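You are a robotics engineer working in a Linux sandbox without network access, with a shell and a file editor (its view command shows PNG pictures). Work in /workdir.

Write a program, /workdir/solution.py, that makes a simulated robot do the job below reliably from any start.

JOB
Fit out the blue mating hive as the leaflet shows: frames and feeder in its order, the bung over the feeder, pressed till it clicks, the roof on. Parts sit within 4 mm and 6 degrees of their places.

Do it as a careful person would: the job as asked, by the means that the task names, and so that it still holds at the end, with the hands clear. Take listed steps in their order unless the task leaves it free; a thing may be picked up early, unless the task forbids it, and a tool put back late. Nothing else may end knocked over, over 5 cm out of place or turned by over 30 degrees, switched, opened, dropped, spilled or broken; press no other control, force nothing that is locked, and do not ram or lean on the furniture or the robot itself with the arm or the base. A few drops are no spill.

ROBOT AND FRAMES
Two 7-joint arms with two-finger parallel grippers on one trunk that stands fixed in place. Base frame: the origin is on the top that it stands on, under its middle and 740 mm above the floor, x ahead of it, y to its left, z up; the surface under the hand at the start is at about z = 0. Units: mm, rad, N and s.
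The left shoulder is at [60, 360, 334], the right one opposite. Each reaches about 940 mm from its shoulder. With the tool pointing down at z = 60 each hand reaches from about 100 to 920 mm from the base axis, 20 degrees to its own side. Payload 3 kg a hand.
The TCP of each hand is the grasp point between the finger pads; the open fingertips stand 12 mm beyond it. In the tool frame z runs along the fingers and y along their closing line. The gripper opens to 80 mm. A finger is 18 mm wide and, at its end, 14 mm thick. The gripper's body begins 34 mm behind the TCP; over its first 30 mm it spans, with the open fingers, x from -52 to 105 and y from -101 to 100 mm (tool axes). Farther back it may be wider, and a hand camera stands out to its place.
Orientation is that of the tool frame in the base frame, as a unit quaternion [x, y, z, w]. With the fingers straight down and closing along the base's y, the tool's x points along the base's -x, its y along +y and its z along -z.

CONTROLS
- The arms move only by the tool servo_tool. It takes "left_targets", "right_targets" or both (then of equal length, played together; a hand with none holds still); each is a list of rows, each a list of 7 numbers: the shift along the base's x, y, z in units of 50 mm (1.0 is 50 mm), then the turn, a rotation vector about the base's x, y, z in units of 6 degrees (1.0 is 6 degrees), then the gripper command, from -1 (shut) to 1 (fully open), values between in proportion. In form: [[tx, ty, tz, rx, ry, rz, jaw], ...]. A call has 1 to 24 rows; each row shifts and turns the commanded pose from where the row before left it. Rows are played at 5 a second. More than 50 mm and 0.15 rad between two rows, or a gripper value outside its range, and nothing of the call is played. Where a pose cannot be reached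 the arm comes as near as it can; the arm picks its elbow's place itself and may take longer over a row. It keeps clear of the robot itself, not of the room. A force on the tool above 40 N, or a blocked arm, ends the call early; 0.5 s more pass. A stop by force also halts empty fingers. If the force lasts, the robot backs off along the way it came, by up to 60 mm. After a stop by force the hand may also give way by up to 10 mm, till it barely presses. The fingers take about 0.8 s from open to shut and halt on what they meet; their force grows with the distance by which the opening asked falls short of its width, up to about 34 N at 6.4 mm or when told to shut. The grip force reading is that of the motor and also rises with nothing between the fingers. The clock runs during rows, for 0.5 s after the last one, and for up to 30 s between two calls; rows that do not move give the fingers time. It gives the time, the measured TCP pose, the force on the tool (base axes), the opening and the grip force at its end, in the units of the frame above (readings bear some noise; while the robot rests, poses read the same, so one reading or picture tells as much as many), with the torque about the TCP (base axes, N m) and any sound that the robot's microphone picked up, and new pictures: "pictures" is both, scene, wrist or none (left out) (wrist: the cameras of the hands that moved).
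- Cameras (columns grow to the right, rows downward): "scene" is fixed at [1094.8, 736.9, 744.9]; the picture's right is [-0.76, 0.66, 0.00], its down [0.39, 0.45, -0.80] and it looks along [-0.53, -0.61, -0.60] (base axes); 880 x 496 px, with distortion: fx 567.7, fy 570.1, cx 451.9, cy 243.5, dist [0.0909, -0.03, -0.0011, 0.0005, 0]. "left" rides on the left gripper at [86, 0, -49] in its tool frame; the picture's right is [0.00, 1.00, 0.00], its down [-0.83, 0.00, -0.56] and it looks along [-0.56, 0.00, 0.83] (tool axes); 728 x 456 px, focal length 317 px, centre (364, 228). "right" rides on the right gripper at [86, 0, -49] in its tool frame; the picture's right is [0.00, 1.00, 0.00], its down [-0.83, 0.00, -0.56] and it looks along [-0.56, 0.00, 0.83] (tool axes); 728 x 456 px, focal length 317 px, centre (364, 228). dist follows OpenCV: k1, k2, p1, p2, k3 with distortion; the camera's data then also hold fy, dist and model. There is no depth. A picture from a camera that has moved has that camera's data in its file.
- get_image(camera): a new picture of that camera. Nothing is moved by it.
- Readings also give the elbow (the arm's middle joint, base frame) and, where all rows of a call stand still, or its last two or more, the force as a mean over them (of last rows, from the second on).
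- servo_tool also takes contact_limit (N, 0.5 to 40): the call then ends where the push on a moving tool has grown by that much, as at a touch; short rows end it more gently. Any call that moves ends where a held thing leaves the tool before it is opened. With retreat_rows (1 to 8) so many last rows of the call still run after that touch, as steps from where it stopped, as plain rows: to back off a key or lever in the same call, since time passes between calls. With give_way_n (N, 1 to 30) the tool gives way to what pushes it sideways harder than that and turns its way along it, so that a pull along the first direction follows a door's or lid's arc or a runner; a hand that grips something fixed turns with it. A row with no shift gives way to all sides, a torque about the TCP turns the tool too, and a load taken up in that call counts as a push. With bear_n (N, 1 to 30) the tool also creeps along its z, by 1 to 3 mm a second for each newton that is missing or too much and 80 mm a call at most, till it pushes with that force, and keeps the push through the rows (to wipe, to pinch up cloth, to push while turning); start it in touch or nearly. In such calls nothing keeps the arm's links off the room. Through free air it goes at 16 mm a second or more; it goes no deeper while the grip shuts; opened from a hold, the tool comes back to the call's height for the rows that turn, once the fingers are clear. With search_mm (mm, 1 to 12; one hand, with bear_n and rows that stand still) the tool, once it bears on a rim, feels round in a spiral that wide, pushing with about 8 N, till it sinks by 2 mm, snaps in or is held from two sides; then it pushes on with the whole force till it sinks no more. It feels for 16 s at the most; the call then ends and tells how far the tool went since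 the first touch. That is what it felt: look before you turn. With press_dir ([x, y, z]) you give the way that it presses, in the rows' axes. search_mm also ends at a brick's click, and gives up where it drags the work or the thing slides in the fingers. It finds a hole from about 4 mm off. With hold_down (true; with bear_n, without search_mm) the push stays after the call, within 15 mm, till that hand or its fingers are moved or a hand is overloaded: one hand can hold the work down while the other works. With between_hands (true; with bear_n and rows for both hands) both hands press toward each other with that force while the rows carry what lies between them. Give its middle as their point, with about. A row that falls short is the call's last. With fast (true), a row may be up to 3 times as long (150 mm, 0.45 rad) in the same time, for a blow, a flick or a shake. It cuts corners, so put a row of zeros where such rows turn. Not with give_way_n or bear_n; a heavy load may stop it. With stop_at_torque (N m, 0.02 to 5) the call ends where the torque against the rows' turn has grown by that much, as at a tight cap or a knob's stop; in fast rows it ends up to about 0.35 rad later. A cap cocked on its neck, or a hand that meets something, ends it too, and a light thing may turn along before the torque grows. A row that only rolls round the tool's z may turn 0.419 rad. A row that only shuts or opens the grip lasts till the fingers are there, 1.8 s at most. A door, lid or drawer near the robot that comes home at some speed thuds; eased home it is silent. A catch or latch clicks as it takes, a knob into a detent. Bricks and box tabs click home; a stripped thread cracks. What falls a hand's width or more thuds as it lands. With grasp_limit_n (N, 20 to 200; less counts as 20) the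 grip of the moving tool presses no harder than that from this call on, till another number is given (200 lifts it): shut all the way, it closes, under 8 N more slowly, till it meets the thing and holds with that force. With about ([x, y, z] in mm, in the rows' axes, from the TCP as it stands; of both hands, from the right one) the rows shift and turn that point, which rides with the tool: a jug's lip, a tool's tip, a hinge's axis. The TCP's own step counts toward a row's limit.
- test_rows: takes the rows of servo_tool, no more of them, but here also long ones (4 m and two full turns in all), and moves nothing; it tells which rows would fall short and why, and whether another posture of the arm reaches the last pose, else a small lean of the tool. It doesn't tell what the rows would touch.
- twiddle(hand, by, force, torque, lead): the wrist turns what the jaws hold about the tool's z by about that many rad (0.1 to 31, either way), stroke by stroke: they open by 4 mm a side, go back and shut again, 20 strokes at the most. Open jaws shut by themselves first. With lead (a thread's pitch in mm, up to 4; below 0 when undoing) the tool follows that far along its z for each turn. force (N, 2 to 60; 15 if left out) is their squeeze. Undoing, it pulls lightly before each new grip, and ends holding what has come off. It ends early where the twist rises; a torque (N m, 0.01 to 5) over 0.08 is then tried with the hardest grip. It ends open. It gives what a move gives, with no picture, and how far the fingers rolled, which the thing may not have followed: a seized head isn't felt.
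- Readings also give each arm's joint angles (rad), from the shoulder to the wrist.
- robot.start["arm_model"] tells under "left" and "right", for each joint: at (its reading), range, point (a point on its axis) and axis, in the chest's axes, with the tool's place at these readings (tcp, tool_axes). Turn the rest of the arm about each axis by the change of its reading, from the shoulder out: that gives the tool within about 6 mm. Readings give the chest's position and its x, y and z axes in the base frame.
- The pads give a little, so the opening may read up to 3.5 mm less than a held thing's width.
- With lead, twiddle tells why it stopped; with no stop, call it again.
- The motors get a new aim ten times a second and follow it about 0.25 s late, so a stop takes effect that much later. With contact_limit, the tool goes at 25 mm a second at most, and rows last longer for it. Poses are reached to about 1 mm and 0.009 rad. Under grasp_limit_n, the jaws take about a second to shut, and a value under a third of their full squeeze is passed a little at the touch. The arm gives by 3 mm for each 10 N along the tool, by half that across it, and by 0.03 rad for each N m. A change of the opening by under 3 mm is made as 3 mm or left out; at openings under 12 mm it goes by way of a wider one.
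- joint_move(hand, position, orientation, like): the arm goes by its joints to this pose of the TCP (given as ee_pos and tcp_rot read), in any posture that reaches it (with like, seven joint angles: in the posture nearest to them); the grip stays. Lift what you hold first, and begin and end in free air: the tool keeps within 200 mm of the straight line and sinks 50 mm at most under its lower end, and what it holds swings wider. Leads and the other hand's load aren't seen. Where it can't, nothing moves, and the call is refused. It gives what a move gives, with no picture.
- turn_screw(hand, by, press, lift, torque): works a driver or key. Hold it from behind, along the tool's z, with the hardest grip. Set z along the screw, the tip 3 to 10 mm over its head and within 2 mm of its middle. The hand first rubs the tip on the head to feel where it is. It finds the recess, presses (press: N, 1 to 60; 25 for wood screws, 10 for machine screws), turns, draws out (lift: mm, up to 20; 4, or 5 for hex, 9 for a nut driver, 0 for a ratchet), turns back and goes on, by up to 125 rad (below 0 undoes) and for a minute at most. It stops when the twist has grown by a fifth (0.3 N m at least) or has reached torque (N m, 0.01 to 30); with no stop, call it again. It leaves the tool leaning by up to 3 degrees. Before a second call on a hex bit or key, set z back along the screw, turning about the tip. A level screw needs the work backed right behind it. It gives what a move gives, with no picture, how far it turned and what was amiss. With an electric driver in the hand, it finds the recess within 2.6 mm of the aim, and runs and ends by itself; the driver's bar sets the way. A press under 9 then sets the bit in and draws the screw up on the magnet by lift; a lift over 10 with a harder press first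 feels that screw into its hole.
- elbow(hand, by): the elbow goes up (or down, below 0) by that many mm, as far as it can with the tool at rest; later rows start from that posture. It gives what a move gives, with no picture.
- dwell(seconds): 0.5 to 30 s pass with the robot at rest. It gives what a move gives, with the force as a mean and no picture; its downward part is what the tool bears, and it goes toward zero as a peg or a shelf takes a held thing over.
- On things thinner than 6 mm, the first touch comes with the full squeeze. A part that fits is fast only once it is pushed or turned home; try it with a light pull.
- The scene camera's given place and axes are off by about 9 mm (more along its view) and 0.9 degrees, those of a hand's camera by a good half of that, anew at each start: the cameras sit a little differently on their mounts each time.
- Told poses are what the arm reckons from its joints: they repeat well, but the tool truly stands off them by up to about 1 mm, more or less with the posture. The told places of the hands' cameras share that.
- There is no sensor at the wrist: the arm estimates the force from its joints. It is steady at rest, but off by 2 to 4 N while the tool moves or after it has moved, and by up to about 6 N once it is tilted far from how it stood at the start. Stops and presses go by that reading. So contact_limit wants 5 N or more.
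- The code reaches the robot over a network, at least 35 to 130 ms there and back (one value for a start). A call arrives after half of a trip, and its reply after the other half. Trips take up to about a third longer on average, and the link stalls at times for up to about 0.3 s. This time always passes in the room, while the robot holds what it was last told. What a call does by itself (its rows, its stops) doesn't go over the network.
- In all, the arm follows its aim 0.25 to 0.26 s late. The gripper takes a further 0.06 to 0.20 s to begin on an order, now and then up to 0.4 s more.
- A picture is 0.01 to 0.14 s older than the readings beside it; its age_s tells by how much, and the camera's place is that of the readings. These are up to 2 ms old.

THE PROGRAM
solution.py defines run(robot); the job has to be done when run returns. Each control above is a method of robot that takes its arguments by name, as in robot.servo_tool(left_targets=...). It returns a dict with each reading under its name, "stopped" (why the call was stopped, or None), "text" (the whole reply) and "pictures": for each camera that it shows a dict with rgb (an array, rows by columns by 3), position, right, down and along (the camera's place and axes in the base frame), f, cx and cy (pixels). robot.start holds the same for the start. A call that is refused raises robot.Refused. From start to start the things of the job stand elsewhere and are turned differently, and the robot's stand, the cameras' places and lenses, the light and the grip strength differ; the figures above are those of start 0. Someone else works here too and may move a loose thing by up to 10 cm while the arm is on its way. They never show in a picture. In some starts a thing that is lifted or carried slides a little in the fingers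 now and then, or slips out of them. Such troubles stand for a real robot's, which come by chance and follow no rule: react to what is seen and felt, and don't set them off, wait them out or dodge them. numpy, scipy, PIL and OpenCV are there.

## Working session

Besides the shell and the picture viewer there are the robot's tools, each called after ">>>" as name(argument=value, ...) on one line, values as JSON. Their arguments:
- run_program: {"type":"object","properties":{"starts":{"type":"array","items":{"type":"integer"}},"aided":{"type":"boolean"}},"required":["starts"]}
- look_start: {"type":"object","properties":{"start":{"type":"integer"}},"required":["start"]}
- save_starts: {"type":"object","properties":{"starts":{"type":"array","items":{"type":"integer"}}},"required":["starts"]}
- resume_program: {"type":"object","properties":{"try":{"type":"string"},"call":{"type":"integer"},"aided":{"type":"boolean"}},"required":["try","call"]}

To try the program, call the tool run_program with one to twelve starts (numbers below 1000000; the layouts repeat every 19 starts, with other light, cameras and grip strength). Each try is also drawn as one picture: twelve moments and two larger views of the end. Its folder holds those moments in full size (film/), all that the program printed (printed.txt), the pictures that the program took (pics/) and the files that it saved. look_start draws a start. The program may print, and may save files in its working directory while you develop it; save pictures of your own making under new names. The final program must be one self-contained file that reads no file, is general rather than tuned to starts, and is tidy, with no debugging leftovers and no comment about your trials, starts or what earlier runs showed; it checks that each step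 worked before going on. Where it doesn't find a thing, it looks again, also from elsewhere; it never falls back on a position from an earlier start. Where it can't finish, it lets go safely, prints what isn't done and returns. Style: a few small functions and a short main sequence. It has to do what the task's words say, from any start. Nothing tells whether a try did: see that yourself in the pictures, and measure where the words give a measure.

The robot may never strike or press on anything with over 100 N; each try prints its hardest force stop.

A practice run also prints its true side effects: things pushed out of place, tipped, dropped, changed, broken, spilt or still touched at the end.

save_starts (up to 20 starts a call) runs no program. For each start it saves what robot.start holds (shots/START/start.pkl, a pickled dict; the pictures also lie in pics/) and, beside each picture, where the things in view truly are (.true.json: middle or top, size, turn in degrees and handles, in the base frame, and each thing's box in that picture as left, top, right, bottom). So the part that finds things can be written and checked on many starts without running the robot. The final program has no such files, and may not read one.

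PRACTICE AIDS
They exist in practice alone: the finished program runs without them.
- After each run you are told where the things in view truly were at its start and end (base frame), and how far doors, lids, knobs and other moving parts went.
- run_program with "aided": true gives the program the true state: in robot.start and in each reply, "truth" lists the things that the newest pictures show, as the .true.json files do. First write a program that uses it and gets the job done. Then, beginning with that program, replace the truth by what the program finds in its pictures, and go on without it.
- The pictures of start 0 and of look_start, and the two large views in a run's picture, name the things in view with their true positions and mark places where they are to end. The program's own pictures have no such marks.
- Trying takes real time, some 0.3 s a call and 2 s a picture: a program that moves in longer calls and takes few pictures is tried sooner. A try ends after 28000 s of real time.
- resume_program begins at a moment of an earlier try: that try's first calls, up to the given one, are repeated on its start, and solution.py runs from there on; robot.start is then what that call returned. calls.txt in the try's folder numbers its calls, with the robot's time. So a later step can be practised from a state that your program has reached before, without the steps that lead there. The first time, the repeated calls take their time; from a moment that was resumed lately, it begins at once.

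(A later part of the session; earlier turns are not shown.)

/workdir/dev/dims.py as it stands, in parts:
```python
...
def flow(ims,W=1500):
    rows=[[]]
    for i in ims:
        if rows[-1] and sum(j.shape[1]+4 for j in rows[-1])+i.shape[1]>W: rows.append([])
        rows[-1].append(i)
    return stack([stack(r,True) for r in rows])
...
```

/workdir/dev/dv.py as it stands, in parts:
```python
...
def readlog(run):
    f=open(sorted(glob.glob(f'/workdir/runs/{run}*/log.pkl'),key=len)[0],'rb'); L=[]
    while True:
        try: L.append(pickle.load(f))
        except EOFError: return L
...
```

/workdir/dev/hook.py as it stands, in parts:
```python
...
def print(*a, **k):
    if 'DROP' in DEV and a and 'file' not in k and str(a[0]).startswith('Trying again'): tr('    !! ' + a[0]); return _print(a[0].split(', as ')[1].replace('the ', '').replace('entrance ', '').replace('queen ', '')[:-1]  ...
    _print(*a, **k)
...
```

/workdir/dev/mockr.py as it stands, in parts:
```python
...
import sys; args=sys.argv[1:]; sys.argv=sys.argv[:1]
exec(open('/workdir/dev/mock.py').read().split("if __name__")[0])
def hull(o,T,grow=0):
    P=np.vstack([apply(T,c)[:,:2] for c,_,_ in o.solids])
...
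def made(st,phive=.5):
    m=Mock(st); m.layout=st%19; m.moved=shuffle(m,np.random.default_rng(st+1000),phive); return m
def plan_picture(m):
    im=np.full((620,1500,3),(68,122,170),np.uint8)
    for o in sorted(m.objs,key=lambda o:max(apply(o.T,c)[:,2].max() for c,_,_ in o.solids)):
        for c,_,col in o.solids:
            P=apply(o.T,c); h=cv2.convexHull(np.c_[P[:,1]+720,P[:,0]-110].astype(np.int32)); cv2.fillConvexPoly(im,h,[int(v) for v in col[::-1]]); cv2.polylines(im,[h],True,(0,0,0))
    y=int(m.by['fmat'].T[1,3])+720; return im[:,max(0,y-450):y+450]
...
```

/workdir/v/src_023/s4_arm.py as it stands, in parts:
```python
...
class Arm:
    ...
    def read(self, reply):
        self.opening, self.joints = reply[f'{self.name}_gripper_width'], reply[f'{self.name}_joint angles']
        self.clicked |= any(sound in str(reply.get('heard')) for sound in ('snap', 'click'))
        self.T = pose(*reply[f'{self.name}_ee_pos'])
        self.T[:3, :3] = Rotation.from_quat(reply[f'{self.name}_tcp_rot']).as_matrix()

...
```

View /workdir/v/a.png

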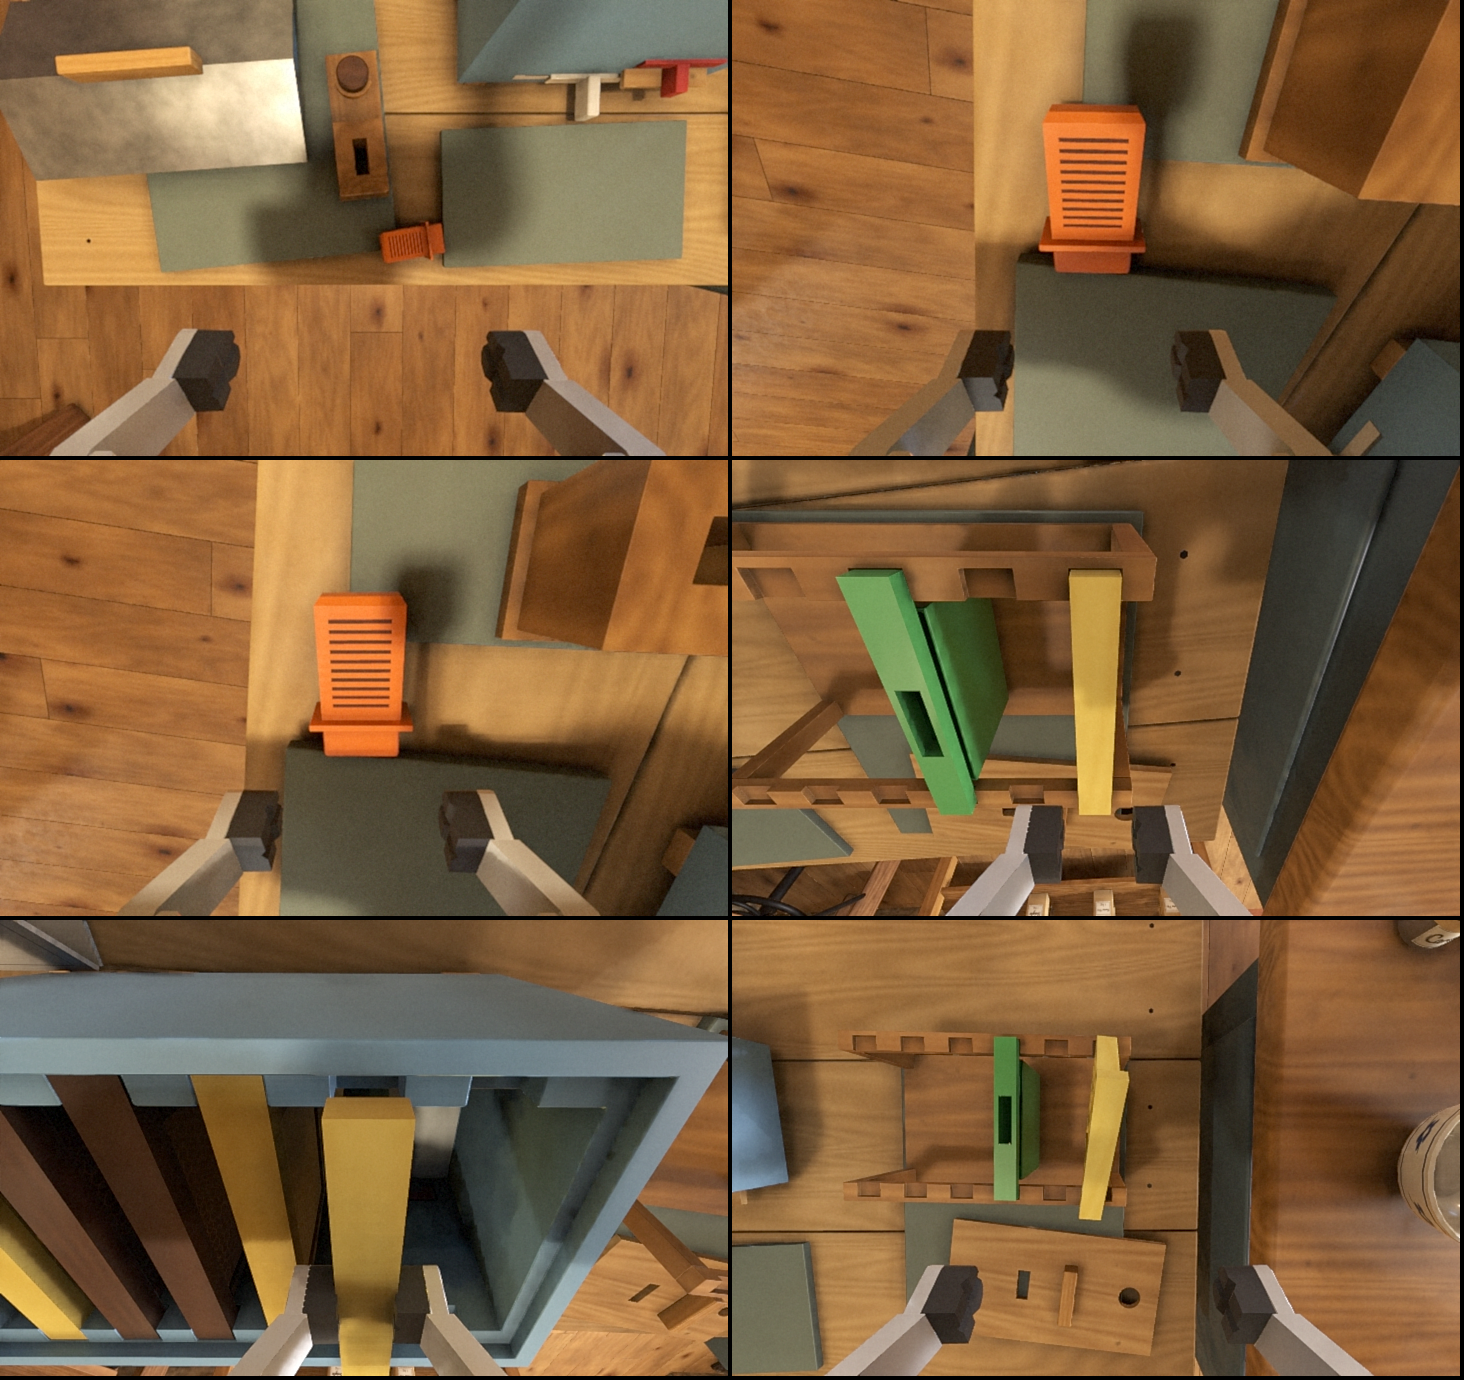

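```bash
cd /workdir; ls -t v/t*.py | head -12; grep -l "along\|clarity" v/t*.py; for f in $(grep -l "along\|clarity" v/t7*.py); do echo "--- $f"; cat $f; done; grep -c END v/r2.txt v/r3.txt
```

```text
v/t82.py
v/t81.py
v/t80.py
v/t79.py
v/t78.py
v/t77.py
v/t76.py
v/t75.py
v/t74.py
v/t73.py
v/t72.py
v/t71.py
v/t22.py
v/t70.py
--- v/t70.py
# record clarity of the lengthwise starts for each prior error
exec(open('dev/dv.py').read())
cv2.setNumThreads(1)
out=[]
for r in pickle.load(open('v/frames.pkl','rb'))[int(sys.argv[1])::2]:
    k=loadkit(f"{r['run']}/state_{r['i']}_*"); p=k.parts[r['i']]; loc=r['loc']
    for n,q in enumerate(r['l'][:2]):
        v=View(*q); T=v.tool; row=[]
        for d in range(-12,13,3):
            g=Guess(p.shape,T@pose(d)@loc,HELD,T); fit([v],[g],(),(12,*NEAR))
            row.append((g.clarity,g.support,(inv(T)@g.T)[0,3]-loc[0,3]))
        out.append((r['run'],r['i'],n,np.array(row)))
pickle.dump(out,open(f'v/t70_{sys.argv[1]}.pkl','wb'))
v/r2.txt:40
v/r3.txt:40
```

```bash
cd /workdir; grep -h -e '== layout' -e END -e Stopped v/r2.txt v/r3.txt | awk '/== layout/{l=$0; s=""} /Stopped/{s=$0} /END/{ if ($0 !~ /seated 12 warn \[\]/) {print l; if (s) print "   " s; print "   " $0}}' | cut -c1-220
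```

```text
== layout 203 13 ['hive [337 247] -28', 'block [560 258] -170', 'cage [619 -45] 167']
   END 203 sim 434 calls 205 pics 2 real 81 seated 12 warn ['!!hand hits block', '!!hand hits hive', '!!load hits hive leaflet']
== layout 208 18 ['slide [625 101] 23', 'block [563 281] -10', 'roof [ 567 -220] 169']
   Stopped, as the floor slide cannot be taken. Not fitted: floor slide, entrance block, yellow frame, brown frame, brown frame, yellow frame, yellow frame, feeder, crown board, queen cage, bung, roof
   END 208 sim 61 calls 27 pics 0 real 9 seated 0 warn ['!!hand hits block', '!!hand hits hive']
== layout 212 3 ['hive [330 228] -8', 'slide [577 139] -139']
   END 212 sim 404 calls 192 pics 2 real 59 seated 12 warn ['!!load hits hive leaflet']
== layout 214 5 ['hive [367 226] -12', 'slide [625 134] 94', 'block [567 273] -126', 'crown [608 625] -71', 'roof [ 497 -230] -158', 'cage [669 -26] 7']
   END 214 sim 409 calls 197 pics 2 real 68 seated 12 warn ['!!hand hits block', '!!hand hits hive', '!!load hits hive leaflet', '!!wrist left 120.0', '!!wrist left 130.0']
== layout 218 9 ['hive [336 277] -171', 'block [528 278] -170', 'crown [644 464] -98', 'cage [615 -60] -82']
   END 218 sim 390 calls 193 pics 2 real 65 seated 12 warn ['!!hand hits block', '!!hand hits hive', '!!wrist left -220.0']
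== layout 220 11 ['slide [596 -96] -22', 'block [673  72] 138', 'roof [ 477 -498] 1', 'cage [ 642 -247] -115']
   Stopped, as the floor slide cannot be taken. Not fitted: floor slide, entrance block, yellow frame, brown frame, brown frame, yellow frame, yellow frame, feeder, crown board, queen cage, bung, roof
   END 220 sim 37 calls 15 pics 0 real 16 seated 0 warn []
== layout 223 14 []
   END 223 sim 335 calls 169 pics 0 real 63 seated 12 warn ['!!hand hits rack']
== layout 225 16 ['slide [591 -90] -61', 'block [673 113] 39', 'crown [543 409] 101', 'roof [ 518 -452] -103']
   Stopped, as the floor slide cannot be taken. Not fitted: floor slide, entrance block, yellow frame, brown frame, brown frame, yellow frame, yellow frame, feeder, crown board, queen cage, bung, roof
   END 225 sim 35 calls 15 pics 0 real 6 seated 0 warn []
== layout 226 17 ['hive [321  39] -78', 'block [658  98] -135', 'roof [ 552 -521] 163', 'cage [ 581 -363] -95']
   Stopped, as the hive body cannot be taken. Not fitted: floor slide, entrance block, yellow frame, brown frame, brown frame, yellow frame, yellow frame, feeder, crown board, queen cage, bung, roof
   END 226 sim 105 calls 35 pics 8 real 18 seated 0 warn []
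== layout 227 18 ['hive [323 237] -14', 'slide [563 107] 32', 'block [656 291] -24', 'crown [619 631] -103']
   Stopped, as the floor slide cannot be taken. Not fitted: floor slide, entrance block, yellow frame, brown frame, brown frame, yellow frame, yellow frame, feeder, crown board, queen cage, bung, roof
   END 227 sim 52 calls 20 pics 2 real 8 seated 0 warn ['!!load hits hive leaflet', '!!load hits hive slide']
== layout 232 4 ['crown [568 610] 88']
   END 232 sim 341 calls 170 pics 0 real 59 seated 12 warn ['!!load hits crown hive']
== layout 234 6 ['hive [330 292] -4', 'crown [593 635] 83', 'roof [ 592 -241] 173', 'cage [679 -90] 13']
   END 234 sim 398 calls 190 pics 2 real 63 seated 12 warn ['!!hand hits hive']
== layout 235 7 ['slide [565 101] -82', 'block [661 256] 87', 'roof [ 508 -296] 152']
   Stopped, as the floor slide cannot be taken. Not fitted: floor slide, entrance block, yellow frame, brown frame, brown frame, yellow frame, yellow frame, feeder, crown board, queen cage, bung, roof
   END 235 sim 36 calls 15 pics 0 real 4 seated 0 warn []
== layout 237 9 ['hive [317 263] 0', 'slide [594 102] -51', 'crown [631 442] -177', 'roof [ 563 -299] -105', 'cage [618 -92] -48']
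   END 237 sim 416 calls 196 pics 2 real 60 seated 12 warn ['!!hand hits hive', '!!hand hits rack']
== layout 243 15 ['slide [606 154] 140', 'block [563 303] -36', 'crown [585 543] 89', 'roof [ 547 -298] 125', 'cage [ 677 -102] 135']
   END 243 sim 377 calls 182 pics 0 real 65 seated 12 warn ['!!hand hits block', '!!hand hits hive', '!!wrist left 130.0']
== layout 245 17 ['hive [321  49] -127', 'block [512 108] -139', 'crown [556 377] 85', 'roof [ 593 -421] 179', 'cage [ 665 -228] 130']
   Stopped, as the entrance block cannot be taken. Not fitted: floor slide, entrance block, yellow frame, brown frame, brown frame, yellow frame, yellow frame, feeder, crown board, queen cage, bung, roof
   END 245 sim 61 calls 23 pics 2 real 12 seated 0 warn []
== layout 246 18 ['hive [320 243] 162', 'block [567 254] -56', 'crown [603 656] -175', 'roof [ 536 -270] -168']
   END 246 sim 400 calls 193 pics 2 real 125 seated 12 warn ['!!load hits crown hive']
== layout 247 0 ['block [558 103] 7', 'crown [623 351] 100', 'roof [ 555 -453] -44']
   END 247 sim 406 calls 196 pics 0 real 44 seated 12 warn ['!!hand hits block', '!!hand hits hive']
== layout 248 1 ['slide [621 152] 176', 'crown [583 566] 107', 'roof [ 544 -238] 68', 'cage [648 -12] 87']
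   END 248 sim 339 calls 166 pics 0 real 35 seated 12 warn ['!!load hits crown hive']
== layout 250 3 ['hive [320 247] 6', 'slide [577 154] 124', 'block [560 295] 109', 'crown [588 655] -106', 'roof [ 504 -202] -3', 'cage [616  -9] 2']
   END 250 sim 367 calls 178 pics 2 real 62 seated 12 warn ['!!load hits hive leaflet', '!!load hits hive slide', '!!load hits slide hive']
== layout 252 5 ['hive [346 249] 166', 'slide [566 113] -172', 'block [630 279] -101', 'roof [ 581 -273] -123', 'cage [ 647 -101] -117']
   Stopped, as the floor slide cannot be taken. Not fitted: floor slide, entrance block, yellow frame, brown frame, brown frame, yellow frame, yellow frame, feeder, crown board, queen cage, bung, roof
   END 252 sim 65 calls 27 pics 2 real 14 seated 0 warn []
== layout 253 6 ['hive [341 275] -10', 'block [645 258] -167', 'roof [ 546 -272] 127']
   END 253 sim 395 calls 189 pics 2 real 57 seated 12 warn ['!!load hits hive leaflet']
== layout 256 9 ['slide [645  79] 26', 'block [566 250] -9', 'crown [627 459] 84', 'roof [ 553 -224] 7', 'cage [614 -60] -131']
   END 256 sim 389 calls 189 pics 0 real 55 seated 12 warn ['!!hand hits block', '!!hand hits hive', '!!wrist left 130.0']
== layout 259 12 ['block [546 272] 1', 'roof [ 611 -210] 23', 'cage [613 -78] 99']
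   Stopped, as the entrance block cannot be taken. Not fitted: floor slide, entrance block, yellow frame, brown frame, brown frame, yellow frame, yellow frame, feeder, crown board, queen cage, bung, roof
   END 259 sim 47 calls 19 pics 0 real 4 seated 0 warn ['!!hand hits block', '!!hand hits hive', '!!hand hits slide', '!!wrist left 120.0', '!!wrist left 130.0']
== layout 261 14 ['hive [342 236] -19', 'roof [ 513 -184] 178', 'cage [678 -23] 42']
   END 261 sim 380 calls 186 pics 2 real 47 seated 12 warn ['!!load hits hive leaflet']
== layout 264 17 ['slide [612 -84] -120', 'block [557  33] -0', 'crown [555 403] 85', 'roof [ 504 -482] 16', 'cage [ 519 -328] 0']
   Stopped, as the entrance block cannot be taken. Not fitted: floor slide, entrance block, yellow frame, brown frame, brown frame, yellow frame, yellow frame, feeder, crown board, queen cage, bung, roof
   END 264 sim 15 calls 6 pics 0 real 1 seated 0 warn []
== layout 268 2 ['block [572  16] -19', 'roof [ 594 -585] -135', 'cage [ 669 -333] -23']
   END 268 sim 372 calls 181 pics 0 real 47 seated 12 warn ['!!hand hits block']
== layout 269 3 ['hive [316 252] 164', 'slide [596 143] -0', 'block [517 318] -9', 'crown [544 629] 112', 'roof [ 512 -208] 6', 'cage [645 -25] -135']
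   Stopped, as the entrance block cannot be taken. Not fitted: entrance block, yellow frame, brown frame, brown frame, yellow frame, yellow frame, feeder, crown board, queen cage, bung, roof
   END 269 sim 128 calls 55 pics 2 real 27 seated 1 warn ['!!hand hits block']
== layout 271 5 ['hive [358 296] -171', 'slide [572 141] -123', 'roof [ 493 -274] 86', 'cage [633 -29] -155']
   Stopped, as the floor slide cannot be taken. Not fitted: floor slide, entrance block, yellow frame, brown frame, brown frame, yellow frame, yellow frame, feeder, crown board, queen cage, bung, roof
   END 271 sim 82 calls 32 pics 2 real 18 seated 0 warn []
== layout 272 6 ['block [553 261] -148', 'crown [575 599] 96', 'roof [ 513 -208] 92', 'cage [672 -66] 70']
   Stopped, as the fingers missed the entrance block. Not fitted: floor slide, entrance block, yellow frame, brown frame, brown frame, yellow frame, yellow frame, feeder, crown board, queen cage, bung, roof
   END 272 sim 60 calls 30 pics 0 real 5 seated 0 warn ['!!hand hits block', '!!hand hits hive', '!!hand hits slide', '!!load hits block slide']
== layout 276 10 ['hive [358 239] -47', 'slide [663 121] -36', 'block [584 256] 115', 'crown [620 516] 81', 'roof [ 483 -258] 131']
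   END 276 sim 389 calls 187 pics 2 real 64 seated 12 warn ['!!load hits hive leaflet']
== layout 279 13 ['hive [302 257] 175', 'slide [543 116] -121', 'roof [ 532 -295] -74']
   Stopped, as the floor slide cannot be taken. Not fitted: floor slide, entrance block, yellow frame, brown frame, brown frame, yellow frame, yellow frame, feeder, crown board, queen cage, bung, roof
   END 279 sim 82 calls 32 pics 2 real 21 seated 0 warn []
```

```bash
cd /workdir; grep -l frames.pkl v/t*.py; cat v/t69.py 2>/dev/null | head -40; cat v/t71.py; grep -n "^def along_bar" -B3 -A3 v/src_021/s5_job.py | head; grep -h -c "does not find" runs/02*/printed.txt | sort | uniq -c; grep -l "frame does not find\|feeder does not find\|frame has shifted" runs/*/printed.txt
```

```text
v/t68.py
v/t68a.py
v/t70.py
import pickle,numpy as np
np.set_printoptions(suppress=True,linewidth=200,precision=1)
R=pickle.load(open('v/t68_0.pkl','rb'))+pickle.load(open('v/t68_1.pkl','rb'))
print('survey err',np.percentile([abs(r['e0']) for r in R],[50,90,100]),[(r['run'][-2:],r['i'],round(r['e0'],1)) for r in R if abs(r['e0'])>2.5])
for name,ids in (('yellow',(2,5,6)),('brown',(3,4)),('green',(7,))):
    Q=[r for r in R if r['i'] in ids]; C=np.array([r['c'] for r in Q]); Lu=np.array([r['l'] for r in Q if len(r['l'])==10])
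    print(name,len(Q),'confirm bad',(abs(C[...,0])>1.6).sum(0),'support',np.percentile(C[:,0,1]*100,[0,10,50]),'| line bad',(abs(Lu)>1.8).sum(0),'lost',(Lu==99).sum(0),'sd %.2f'%np.std(Lu[:,5]))
import pickle,numpy as np
R=pickle.load(open('v/t70_0.pkl','rb'))+pickle.load(open('v/t70_1.pkl','rb'))
for n in (0,1):
 for ws in (0,.15,.3,.6,1):
  for bias in (1,1.04,1.08,1.15):
    bad=np.zeros(5,int)
    for run,i,m,row in R:
        if m!=n: continue
        for c,d in enumerate((0,1,-1,2,-2)):
            idx=[4+d+s for s in (0,1,-1,2,-2)]; cl=row[idx,0]+ws*row[idx,1]; cl[0]*=bias
            j=idx[int(cl.argmax())]
            if row[j,1]<.55: j=idx[0]
            bad[c]+=abs(row[j,2])>1.8
    print(n,ws,bias,bad,end=' | ')
  print()
print(np.mean([r[3][4,:2] for r in R],0))
363-NUDGES = [(0, 0, 0), (.5, .8, 1), (-.5, -.8, -1), (-1, 1.2, 2), (1, -1.2, -2)]
364-
365-
366:def along_bar(view, frame):
367-    """The pose of a held frame, which may be gripped farther along its bar than was reckoned."""
368-    guesses = [Guess(frame.shape, view.tool @ pose(x) @ frame.local, HELD, view.tool) for x in (0, 3, -3, 6, -6)]
369-    for guess in guesses:
     39 0
      3 1
runs/010_start44/printed.txt
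runs/010_start46/printed.txt
runs/010_start49/printed.txt
runs/020_start86/printed.txt
runs/020_start88/printed.txt
runs/024_start131/printed.txt
```

```bash
cd /workdir; cat v/t68a.py; cat v/t68.py; python3 v/t71.py; cat runs/020_start88/printed.txt; sed -n '/=== [2-7] /,/=== 8/p' runs/020_start88/trace.txt | grep -n "rel \|===\|stopped" | cut -c1-140 | head -60
```

```text
# frames: confirm and line_up against truth, with lengthwise errors put in.  prefix half
exec(open('dev/dv.py').read())
import re
cv2.setNumThreads(1)
class St:
    def look(s): return s.v
    def move(s,*a): pass
def toolT(r,h):
    T=pose(*r[h+'_ee_pos']); T[:3,:3]=Rotation.from_quat(r[h+'_tcp_rot']).as_matrix(); return T

out=[]
for run in sorted(d.split('/')[-1] for d in glob.glob(f'runs/{sys.argv[1]}*')):
    V=runviews(run); L=readlog(run); t=open(f'runs/{run}/trace.txt').read(); st=int(run.split('start')[1]); TT=[P for n,P in truth(st) if n in('yellow','brown','green')]
    def pack(v): return dict(rgb=v.rgb.astype(np.uint8),f=v.focus,cx=v.centre[0]+.5,cy=v.centre[1]+.5),v.tool,inv(v.tool)@v.eye,2*(inv(v.tool)@v.fingers[0][1])[1,3]
    for i in range(2,8):
        if f'=== {i} ' not in t: continue
        sec=t.split(f'=== {i} ')[1].split('===')[0]; nc=int(re.search(r'#(\d+) take>confirm PIC',sec)[1]); ng=int(re.search(r'#(\d+) t\d+ take>fingers',sec)[1])
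        nl=[int(x) for x in re.findall(r'#(\d+) insert>insert>line_up PIC',sec.split('left the tool')[0])][:2]
        k=loadkit(f'{run}/state_{i}_*'); p=k.parts[i]; T0=p.T; true=min(TT,key=lambda P:norm(P[:2,3]-T0[:2,3])); e0=apply(inv(T0),true[:3,3])[1]
        Tg=toolT(L[ng][2],V[nc].hand); Tt=T0@pose(y=e0); hold=min((h for _,h in p.handles[0].holds()),key=lambda h:norm(step_between(Tt@h,levelled(Tg))))
        out.append(dict(run=run,i=i,Tt=Tt,e0=e0,loc=centred(inv(levelled(Tg))@Tt,hold),c=pack(V[nc]),l=[pack(V[n]) for n in nl]))
pickle.dump(out,open('v/frames.pkl','wb'))
# frames: confirm and line_up against truth, with lengthwise errors put in.  prefix half
exec(open('dev/dv.py').read())
import re
cv2.setNumThreads(1)
class St:
    def look(s): return s.v
    def move(s,*a): pass
def toolT(r,h):
    T=pose(*r[h+'_ee_pos']); T[:3,:3]=Rotation.from_quat(r[h+'_tcp_rot']).as_matrix(); return T

out=[]; part=sys.argv[1]
for r in pickle.load(open('v/frames.pkl','rb'))[int(sys.argv[2])::2]:
    k=loadkit(f"{r['run']}/state_{r['i']}_*"); p=k.parts[r['i']]; row=dict(run=r['run'],i=r['i'],e0=r['e0'],c=[],l=[]); Tt,loc=r['Tt'],r['loc']; v=View(*r['c']); a=St()
    for d in (0,4,-4,8,-8) if 'c' in part else ():
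        p.put(Tt@pose(y=d)); s,T=measure(k,v,p,[p.T,p.flat()]); row['c'].append((apply(inv(Tt),T[:3,3])[1],s))
    for q in r['l'] if 'l' in part else ():
        a.v=View(*q); a.T=a.v.tool; H=k.hive.T
        for d in (0,3,-3,6,-6):
            p.parent,p.local=a,pose(d)@loc; k.hive.put(H)
            try: line_up(k,a,p); row['l'].append(p.local[0,3]-loc[0,3])
            except Setback: row['l'].append(99)
    out.append(row)
pickle.dump(out,open(f'v/t68_{sys.argv[2]}.pkl','wb'))
0 0 1 [6 8 6 7 4] | 0 0 1.04 [ 2  9  7 11  6] | 0 0 1.08 [ 2  9  8 12  7] | 0 0 1.15 [ 1 15 10 17 11] | 
0 0.15 1 [5 6 6 5 5] | 0 0.15 1.04 [2 9 6 7 6] | 0 0.15 1.08 [2 9 8 9 7] | 0 0.15 1.15 [ 0 14 13 16 15] | 
0 0.3 1 [5 6 6 5 6] | 0 0.3 1.04 [2 9 6 6 6] | 0 0.3 1.08 [ 2 10  8  9 10] | 0 0.3 1.15 [ 0 14 20 17 17] | 
0 0.6 1 [6 7 7 7 6] | 0 0.6 1.04 [2 8 9 9 8] | 0 0.6 1.08 [ 2 10 14  9 12] | 0 0.6 1.15 [ 0 15 28 16 22] | 
0 1 1 [8 8 9 7 9] | 0 1 1.04 [ 2  9 14  8 12] | 0 1 1.08 [ 2 11 16  8 14] | 0 1 1.15 [ 0 16 34 14 24] | 
1 0 1 [2 2 2 2 1] | 1 0 1.04 [1 2 2 2 1] | 1 0 1.08 [1 2 2 2 1] | 1 0 1.15 [1 2 3 3 1] | 
1 0.15 1 [2 2 2 2 1] | 1 0.15 1.04 [1 2 2 2 1] | 1 0.15 1.08 [1 2 2 2 1] | 1 0.15 1.15 [1 2 3 3 1] | 
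1 0.3 1 [2 2 2 2 1] | 1 0.3 1.04 [1 2 2 2 1] | 1 0.3 1.08 [1 2 3 3 1] | 1 0.3 1.15 [1 3 4 4 2] | 
1 0.6 1 [2 2 2 2 1] | 1 0.6 1.04 [1 2 3 2 1] | 1 0.6 1.08 [1 3 3 3 1] | 1 0.6 1.15 [1 3 5 5 2] | 
1 1 1 [3 3 3 2 2] | 1 1 1.04 [1 3 3 3 2] | 1 1 1.08 [1 3 4 5 2] | 1 1 1.15 [1 3 5 8 3] | 
[0.47608547 0.84852594]
0@196 1@221 2@248 Trying again, as the brown frame does not find its seat.
3@348 4@382 5@407 6@437 7@464 8@492 9@517 10@555 11@587 1:=== 2 yellow frame from call 100
13:    rel [-90.0  -0.5 274.0  -0.3  -0.3  -0.7]
18:    rel [-90.1  -0.0 174.1   0.2   0.0  -0.1]
21:    rel [-90.1  -0.1 173.6   0.2   0.0   0.3]
24:    rel [-90.1  -0.1 168.7   0.2   0.0   0.1]
27:    rel [-90.1  -0.1 174.2   0.2   0.0  -0.2]
35:    rel [-90.1   0.3 150.3  -0.2   0.0  -0.1]
38:    rel [-90.3  -0.1 154.8  -0.1  -0.0  -0.7]
41:    rel [-90.0  -0.2 159.0  -0.0   0.1   0.2]
42:=== 3 brown frame from call 115
54:    rel [-54.9   0.8 274.3  -0.2  -0.0  -0.7]
57:    rel [-54.9   0.7 273.5  -0.2  -0.0  -0.1]
60:    rel [-54.1   0.7 270.3  -0.2  -0.0  -0.3]
63:    rel [-54.9  -2.2 274.1  -0.2   0.0  -0.6]
68:    rel [-54.0  -0.4 173.7   0.3  -0.1  -0.0]
70:#127 t273 insert>insert>enter_straight>feel l12 {'contact_limit': 8} [394.6 177.6 159.4  -1.0   0.1  -0.0] F [-1.6 -2.0  2.5] w 17.6 {'st
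75:    rel [-53.6  -0.7 173.8   0.3  -0.4  -0.0]
78:    rel [-53.7  -1.5 172.0   0.3  -0.4   0.1]
81:    rel [-53.9  -1.5 170.0   0.2  -0.4   1.3]
84:    rel [-53.7  -3.3 173.3   0.4  -0.4  -1.7]
86:#131 t278 insert>insert>enter_straight>feel l12 {'contact_limit': 8} [392.3 178.1 160.9  -1.0   2.3  -0.4] F [-0.4 -1.6  0.6] w 17.6 {'st
91:    rel [-53.5  -0.1 173.6  -0.0  -0.4   0.1]
93:#135 t283 insert>insert>enter_straight>feel l12 {'contact_limit': 8} [393.6 177.8 160.1  -1.0   2.1  -0.1] F [-0.6 -2.3  1.3] w 17.6 {'st
98:    rel [-53.7   0.1 174.3   0.0  -0.2   0.1]
100:#139 t287 insert>insert>enter_straight>feel l12 {'contact_limit': 8} [392.3 177.3 160.1  -1.0   2.6  -0.0] F [ 0.7 -1.5  1.7] w 17.6 {'s
105:    rel [-54.6   0.9 175.0   0.0   0.3  -0.0]
107:#143 t292 insert>insert>enter_straight>feel l12 {'contact_limit': 8} [394.7 179.0 161.7  -1.0   2.3   0.2] F [-1.2 -2.8  2.4] w 17.6 {'s
132:    rel [-54.5   0.8 274.1   0.1  -0.1  -0.8]
137:    rel [-54.1  -0.5 174.5  -0.1   0.1  -0.2]
145:    rel [-53.9   0.3 150.2  -0.1  -0.1  -0.2]
148:    rel [-53.9   0.1 153.8  -0.2  -0.1  -0.3]
151:    rel [-53.8   0.4 158.8  -0.5   0.1  -0.2]
152:=== 4 brown frame from call 169
164:    rel [-18.4   0.0 274.5  -0.2   0.1   0.2]
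167:    rel [-18.6  -0.6 272.9  -0.0   0.1  -0.3]
172:    rel [-17.7  -0.6 174.6  -0.0   0.0   0.4]
174:#181 t369 insert>insert>enter_straight>feel l11 {'contact_limit': 8} [394.2 214.4 157.8  -0.8  -0.7   0.0] F [ 0.3 -3.8  1.0] w 17.6 {'s
179:    rel [-17.6  -0.1 173.5  -0.3  -0.3  -0.2]
182:    rel [-17.7  -0.6 172.2  -0.3  -0.3   0.1]
185:    rel [-17.8  -0.9 170.1  -0.4  -0.3   1.2]
188:    rel [-17.5  -0.5 174.3  -0.0  -0.3  -2.5]
190:#185 t374 insert>insert>enter_straight>feel l12 {'contact_limit': 8} [392.9 213.7 155.2  -1.2   2.2  -0.3] F [ 0.3 -2.2  0.4] w 17.6 {'s
195:    rel [-16.9   0.1 174.5  -0.0  -0.1   0.6]
203:    rel [-17.9   0.3 150.3  -0.1  -0.0  -0.2]
206:    rel [-17.9   0.4 153.4  -0.2  -0.0   0.1]
209:    rel [-17.7   0.4 158.9  -0.4   0.0  -0.2]
210:=== 5 yellow frame from call 192
222:    rel [ 18.0  -1.6 274.6   0.1  -0.2  -0.2]
227:    rel [ 18.8   0.5 173.6   0.1   0.1  -0.5]
236:    rel [ 17.7   0.4 150.8  -0.1  -0.0   0.2]
239:    rel [ 17.7   0.7 153.1  -0.1   0.0   0.3]
242:    rel [ 17.9  -0.0 158.7  -0.2   0.1  -0.1]
243:=== 6 yellow frame from call 208
255:    rel [ 53.2   0.0 274.6   0.3  -0.1  -0.7]
260:    rel [ 54.2  -0.0 173.6  -0.1  -0.2  -0.1]
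262:#220 t428 insert>insert>enter_straight>feel l12 {'contact_limit': 8} [396.5 286.1 156.4  -1.3   0.5  -0.1] F [-0.9 -0.2  1.3] w 17.3 {'s
267:    rel [ 54.1   0.5 173.3   0.3  -0.2  -0.5]
270:    rel [ 54.0  -0.0 171.7   0.3  -0.2   0.2]
273:    rel [ 53.8  -0.4 169.7   0.2  -0.2   1.1]
276:    rel [ 54.3   0.2 174.1   0.6  -0.3  -2.8]
```

```bash
cd /workdir; cat > v/t83.py <<'E'
exec(open('dev/dv.py').read())
import re
for run in sorted(d.split('/')[-1] for d in glob.glob('runs/0[12]*')):
    try: t=open(f'runs/{run}/trace.txt').read()
    except: continue
    L=None
    for i in range(2,8):
        if f'=== {i} ' not in t: continue
        sec=t.split(f'=== {i} ')[1].split('===')[0]; rows=[]
        for m in re.finditer(r"#(\d+) t\d+ insert>insert>enter_straight>feel (\w)\d+ \{'contact_limit': 8\}",sec):
            L=L or readlog(run); n=int(m[1]); h='left' if m[2]=='l' else 'right'; r=L[n][2]; p=L[n-1][2]
            R=lambda r: Rotation.from_quat(r[h+'_tcp_rot']).as_matrix()
            if r[h+'_ee_pos'][2]>155.5 or rows: rows.append(f"z{r[h+'_ee_pos'][2]:.0f} x{r[h+'_ee_pos'][0]:.1f} Fz{r[h+'_force'][2]-p[h+'_force'][2]:.1f} Ty{r[h+'_ft_torque'][1]-p[h+'_ft_torque'][1]:.2f} p{np.degrees(Rotation.from_matrix(R(r)@R(p).T).as_rotvec()[1]):.1f}")
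        if len(rows)>1: print(run,i,' | '.join(rows))
E
python3 v/t83.py | cut -c1-250; python3 - <<'E'
exec(open('/workdir/dev/dv.py').read())
print(readlog('024_start131')[176][2]['text'][:900])
E
```

```text
015_start51 7 z158 x378.4 Fz2.3 Ty0.03 p0.8 | z158 x377.3 Fz3.4 Ty-0.01 p0.0
015_start53 6 z160 x378.7 Fz0.8 Ty0.04 p0.1 | z150 x377.6 Fz-1.0 Ty0.04 p0.5
015_start53 7 z161 x378.1 Fz1.2 Ty-0.04 p-0.8 | z153 x377.9 Fz3.4 Ty0.09 p0.3
015_start54 7 z162 x380.0 Fz-1.0 Ty-0.04 p-0.4 | z153 x378.8 Fz5.8 Ty0.27 p0.2
015_start55 7 z164 x375.9 Fz0.2 Ty-0.16 p0.0 | z154 x375.0 Fz4.4 Ty-0.09 p-0.2
015_start56 7 z170 x383.9 Fz-0.3 Ty0.04 p-0.3 | z160 x383.7 Fz0.7 Ty0.03 p-0.2
015_start58 7 z163 x378.4 Fz-0.5 Ty-0.12 p0.0 | z163 x378.5 Fz-1.6 Ty-0.10 p-0.0 | z169 x379.9 Fz1.7 Ty0.02 p-0.3 | z154 x377.8 Fz2.4 Ty0.16 p0.5
017_start67 4 z160 x385.7 Fz0.3 Ty0.02 p0.0 | z151 x384.1 Fz1.0 Ty0.21 p0.2
017_start67 5 z161 x385.1 Fz2.7 Ty-0.17 p-0.5 | z149 x383.4 Fz0.2 Ty0.39 p0.0
017_start68 6 z160 x391.6 Fz2.9 Ty-0.18 p0.5 | z150 x391.1 Fz0.5 Ty-0.15 p-0.1
017_start71 7 z158 x380.4 Fz0.0 Ty-0.05 p-0.3 | z154 x379.8 Fz2.9 Ty-0.03 p-0.1
020_start80 5 z159 x373.9 Fz1.2 Ty0.05 p-0.2 | z151 x372.9 Fz0.7 Ty0.14 p0.2
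020_start80 6 z161 x377.2 Fz-0.1 Ty-0.18 p0.0 | z151 x375.6 Fz0.8 Ty0.29 p-0.2
020_start83 5 z156 x375.2 Fz-0.8 Ty0.04 p-0.2 | z151 x375.1 Fz1.8 Ty-0.44 p0.4
020_start83 7 z162 x374.9 Fz-1.1 Ty0.02 p0.0 | z153 x373.9 Fz2.1 Ty-0.07 p-0.1
020_start84 5 z159 x358.1 Fz-0.5 Ty0.02 p0.2 | z150 x357.2 Fz0.3 Ty0.05 p0.5
020_start86 3 z169 x384.6 Fz0.7 Ty0.18 p-0.1 | z169 x383.4 Fz-0.6 Ty0.21 p0.0 | z169 x381.8 Fz1.3 Ty-0.04 p-0.0 | z169 x378.8 Fz-1.7 Ty-0.13 p-0.2 | z167 x379.4 Fz2.0 Ty0.30 p0.3 | z152 x375.3 Fz1.9 Ty-0.17 p-0.9
020_start88 3 z159 x394.6 Fz1.2 Ty-0.08 p-0.3 | z161 x392.3 Fz0.0 Ty0.11 p0.3 | z160 x393.6 Fz0.6 Ty0.03 p-0.2 | z160 x392.3 Fz0.2 Ty0.21 p0.1 | z162 x394.7 Fz0.4 Ty-0.05 p0.1 | z149 x393.8 Fz0.6 Ty-0.03 p-0.3
020_start88 4 z158 x394.2 Fz-1.9 Ty0.17 p-0.8 | z155 x392.9 Fz-0.7 Ty-0.14 p-0.1 | z150 x394.0 Fz2.9 Ty-0.12 p0.2
020_start88 6 z156 x396.5 Fz-0.7 Ty-0.12 p-0.6 | z150 x395.7 Fz0.8 Ty-0.02 p0.0
021_start110 2 z160 x380.7 Fz-0.2 Ty-0.09 p0.1 | z150 x380.0 Fz2.3 Ty-0.06 p0.0
021_start110 7 z163 x375.0 Fz-0.6 Ty0.09 p0.0 | z154 x373.8 Fz0.2 Ty-0.34 p0.2
021_start89 6 z159 x377.8 Fz0.5 Ty0.03 p-0.6 | z150 x377.0 Fz0.3 Ty-0.15 p0.0
021_start89 7 z163 x378.3 Fz0.6 Ty-0.03 p0.0 | z155 x376.9 Fz2.7 Ty0.04 p-0.3
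021_start92 3 z160 x392.3 Fz-0.8 Ty0.00 p0.0 | z150 x390.9 Fz0.7 Ty-0.20 p-0.0
021_start97 4 z160 x402.5 Fz0.8 Ty-0.13 p-0.1 | z151 x403.8 Fz2.3 Ty0.07 p-0.2
022_start102 7 z162 x375.4 Fz-0.9 Ty-0.03 p0.1 | z154 x374.1 Fz1.4 Ty0.15 p-0.3
022_start103 5 z165 x359.1 Fz-1.5 Ty-0.24 p-0.5 | z156 x358.2 Fz1.9 Ty-0.13 p0.4
022_start103 7 z163 x355.4 Fz1.5 Ty-0.18 p-0.4 | z153 x354.9 Fz1.9 Ty-0.31 p-0.1
022_start104 7 z162 x393.8 Fz-1.2 Ty0.04 p-0.0 | z152 x392.9 Fz1.4 Ty0.17 p0.1
022_start106 6 z173 x397.3 Fz0.7 Ty-0.09 p-0.3 | z154 x392.6 Fz2.6 Ty-0.21 p0.1
022_start109 7 z163 x383.1 Fz2.6 Ty-0.38 p-0.4 | z153 x382.0 Fz-0.5 Ty-0.20 p0.1
024_start131 6 z168 x374.8 Fz0.9 Ty-0.22 p0.3 | z169 x373.5 Fz0.7 Ty0.17 p0.1 | z168 x374.6 Fz-0.3 Ty-0.07 p0.3 | z169 x373.4 Fz0.5 Ty0.09 p0.2 | z168 x375.2 Fz-0.1 Ty-0.13 p0.2 | z151 x370.1 Fz0.3 Ty-0.12 p-0.2
time_s: 375.4
left_ee_pos: [374.8, 32.6, 168.1]
left_tcp_rot: [-0.035, 0.999, 0.001, -0.009]
left_force: [0.1, -0.3, 0.0]
left_ft_torque: [0.02, -0.18, 0.14]
left_gripper_width: 17.2
left_grip_force: 40.0
left_joint angles: [0.065, 0.017, 0.737, 2.536, -0.002, 0.607, 0.871]
left_elbow: [123.0, 300.1, 649.0]
right_ee_pos: [475.8, -599.6, 449.4]
right_tcp_rot: [-0.13, 0.992, -0.003, 0.0]
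right_force: [1.0, -0.5, 0.7]
right_ft_torque: [0.08, 0.11, -0.03]
right_gripper_width: 0.0
right_grip_force: 31.2
right_joint angles: [0.154, -0.319, -0.585, 2.051, -0.185, 1.361, -0.63]
right_elbow: [33.1, -410.1, 656.0]
left joints allow a turn about the tool's z of: [4.538, -1.047]
chest position: [0.1, -0.0, 334.0]
chest axes: [[1.0, 0.0, 0.0], [0.0, 1.0, 0.0], [0.0, 0.0, 1.0]]
stopped in row 4 (left hand): the force on the tool changed by as much as was asked; the commanded pose now lies on the row's
```

```bash
cd /workdir; for s in 247 259 264 218 234 223 232 248; do awk "/== layout $s /,/END $s /" v/r2.txt v/r3.txt | grep -v ' seat ' | uniq | grep -B2 -A1 -e '!!' -e Stopped -e '== layout' | grep -v '^--' | cut -c1-150 | head -14; echo; done
```

```text
== layout 247 0 ['block [558 103] 7', 'crown [623 351] 100', 'roof [ 555 -453] -44']
   MOCK t=20 grip left block [ 2.  14.1  5.7] [-173.  -15.    0.]
   MOCK t=21 down block [573. 116.  10.] -50 drop -0.0
   MOCK t=21 !!hand hits block
Trying again, as the fingers missed the entrance block.
   MOCK t=30 grip left block [ 1.4 13.6  6. ] [130. -15.  -0.]
   MOCK t=31 down block [587. 106.  10.] -108 drop 0.0
   MOCK t=31 !!hand hits block
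Trying again, as the fingers missed the entrance block.
   MOCK t=39 !!hand hits hive
   MOCK t=44 grip left block [ -3.7 -14.1   6.6] [-108.   28.   -0.]
   MOCK t=44 !!hand hits hive
   MOCK t=45 down block [597. 120.  10.] -50 drop 0.0
   MOCK t=45 !!hand hits hive

== layout 259 12 ['block [546 272] 1', 'roof [ 611 -210] 23', 'cage [613 -78] 99']
   MOCK t=19 !!hand hits slide
   MOCK t=20 grip left block [-0.4 14.   4.5] [-179.   -0.   -0.]
   MOCK t=22 down block [561. 282.  10.] -56 drop 0.0
   MOCK t=22 !!hand hits slide
   MOCK t=22 !!hand hits block
Trying again, as the fingers missed the entrance block.
   MOCK t=26 !!hand hits hive
   MOCK t=33 !!wrist left 120.0
   MOCK t=33 !!hand hits hive
   MOCK t=34 !!wrist left 130.0
   MOCK t=34 !!hand hits hive
   MOCK t=34 !!wrist left 130.0
   MOCK t=34 !!hand hits hive

== layout 264 17 ['slide [612 -84] -120', 'block [557  33] -0', 'crown [555 403] 85', 'roof [ 504 -482] 16', 'cage [ 519 -328] 0']
Trying again, as the entrance block cannot be taken.
Stopped, as the entrance block cannot be taken. Not fitted: floor slide, entrance block, yellow frame, brown frame, brown frame, yellow frame, yellow 
END 264 sim 15 calls 6 pics 0 real 1 seated 0 warn []

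== layout 218 9 ['hive [336 277] -171', 'block [528 278] -170', 'crown [644 464] -98', 'cage [615 -60] -82']
   MOCK t=23 grip left hive [0.  0.1 3. ] [ 9. -0.  0.]
   MOCK t=43 grip left block [  2.  -13.7   6.4] [-170.  -15.   -0.]
   MOCK t=44 down block [514. 266.  10.] 133 drop 0.0
   MOCK t=44 !!hand hits block
Trying again, as the fingers missed the entrance block.
   MOCK t=49 !!hand hits hive
   MOCK t=49 !!wrist left -220.0
   MOCK t=49 !!hand hits hive
   MOCK t=50 !!wrist left -220.0
   MOCK t=50 !!hand hits hive
   MOCK t=50 !!wrist left -220.0
   MOCK t=50 !!hand hits hive
   MOCK t=51 !!wrist left -220.0

== layout 234 6 ['hive [330 292] -4', 'crown [593 635] 83', 'roof [ 592 -241] 173', 'cage [679 -90] 13']
   MOCK t=34 grip right hive [ 1.3 -0.   5. ] [ -4. -15.  -0.]
   MOCK t=44 down hive [410. 249.  -1.] 90 drop -1.2
   MOCK t=44 !!hand hits hive
   MOCK t=64 grip left block [2.4 0.3 4.7] [ 6. -0.  0.]
   MOCK t=343 grip left bung [-0.1  0.1  6.8] [-149.   -0.    0.]
   MOCK t=377 grip right roof [ 0.2 -0.   3.7] [173.  -0.   0.]
END 234 sim 398 calls 190 pics 2 real 63 seated 12 warn ['!!hand hits hive']

== layout 223 14 []
   MOCK t=18 grip left block [ 2.1 -0.1  5. ] [ 7. -0. -0.]
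   MOCK t=60 grip left slide [-3.  -0.1  5.9] [150. -20.  -0.]
   MOCK t=92 grip left block [ 1.6 -0.4  7.8] [180. -28.   0.]
   MOCK t=100 !!hand hits rack
   MOCK t=102 !!hand hits rack
   MOCK t=119 grip left yellow [-0.1 -1.4  2.6] [ 10.   0. -12.]
   MOCK t=293 grip left bung [-0.1  0.   6.3] [-124.    0.    0.]
   MOCK t=315 grip left roof [ 0.1 -0.4  4. ] [-4.  0.  0.]
END 223 sim 335 calls 169 pics 0 real 63 seated 12 warn ['!!hand hits rack']

== layout 232 4 ['crown [568 610] 88']
   MOCK t=19 grip left block [ 2.3 -0.   4.3] [ 2. -0.  0.]
   MOCK t=228 grip left green [0.1 0.  6. ] [ 2. -0.  0.]
   MOCK t=249 grip left crown [ 0.  -0.1  3.2] [-2. -0.  0.]
   MOCK t=260 !!load hits crown hive
   MOCK t=275 grip left cage [ 0.2 -0.   5.2] [-176.    0.    0.]
   MOCK t=298 grip left bung [ 0.1 -0.2  6.8] [-146.    0.   -0.]
   MOCK t=321 grip left roof [-0.2 -0.2  4.2] [-176.    0.    0.]
END 232 sim 341 calls 170 pics 0 real 59 seated 12 warn ['!!load hits crown hive']

== layout 248 1 ['slide [621 152] 176', 'crown [583 566] 107', 'roof [ 544 -238] 68', 'cage [648 -12] 87']
   MOCK t=18 grip left block [1.8 0.1 4.8] [-2. -0.  0.]
   MOCK t=204 grip left green [ 0.2 -0.1  6.2] [-6. -0. -0.]
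   MOCK t=225 grip left crown [-0.1 -0.   3.3] [17. -0. -0.]
   MOCK t=236 !!load hits crown hive
   MOCK t=251 grip left cage [0.1 0.3 5. ] [177.   0.  -0.]
   MOCK t=285 grip right bung [ 0.3 -0.1  6.4] [100.  -0.  -0.]
   MOCK t=319 grip left roof [-0.   0.2  3.9] [-112.   -0.   -0.]
END 248 sim 339 calls 166 pics 0 real 35 seated 12 warn ['!!load hits crown hive']
```

```bash
cd /workdir; cat > v/t84.py <<'E'
import sys; ids=sys.argv[1:]; sys.argv=sys.argv[:1]
exec(open('/workdir/dev/mockr.py').read().split("\nif __name__")[0])
ims=[]
for s in ids:
    im=cv2.resize(plan_picture(made(int(s))),None,fx=.55,fy=.55,interpolation=cv2.INTER_AREA); cv2.putText(im,s,(5,20),0,.7,(255,255,255),2); ims.append(im)
cv2.imwrite('/workdir/v/a.png',flow(ims,1510))
E
python3 v/t84.py 208 220 225 226 227 235 245 252 259 264 271 279
```

```text
(no output)
```

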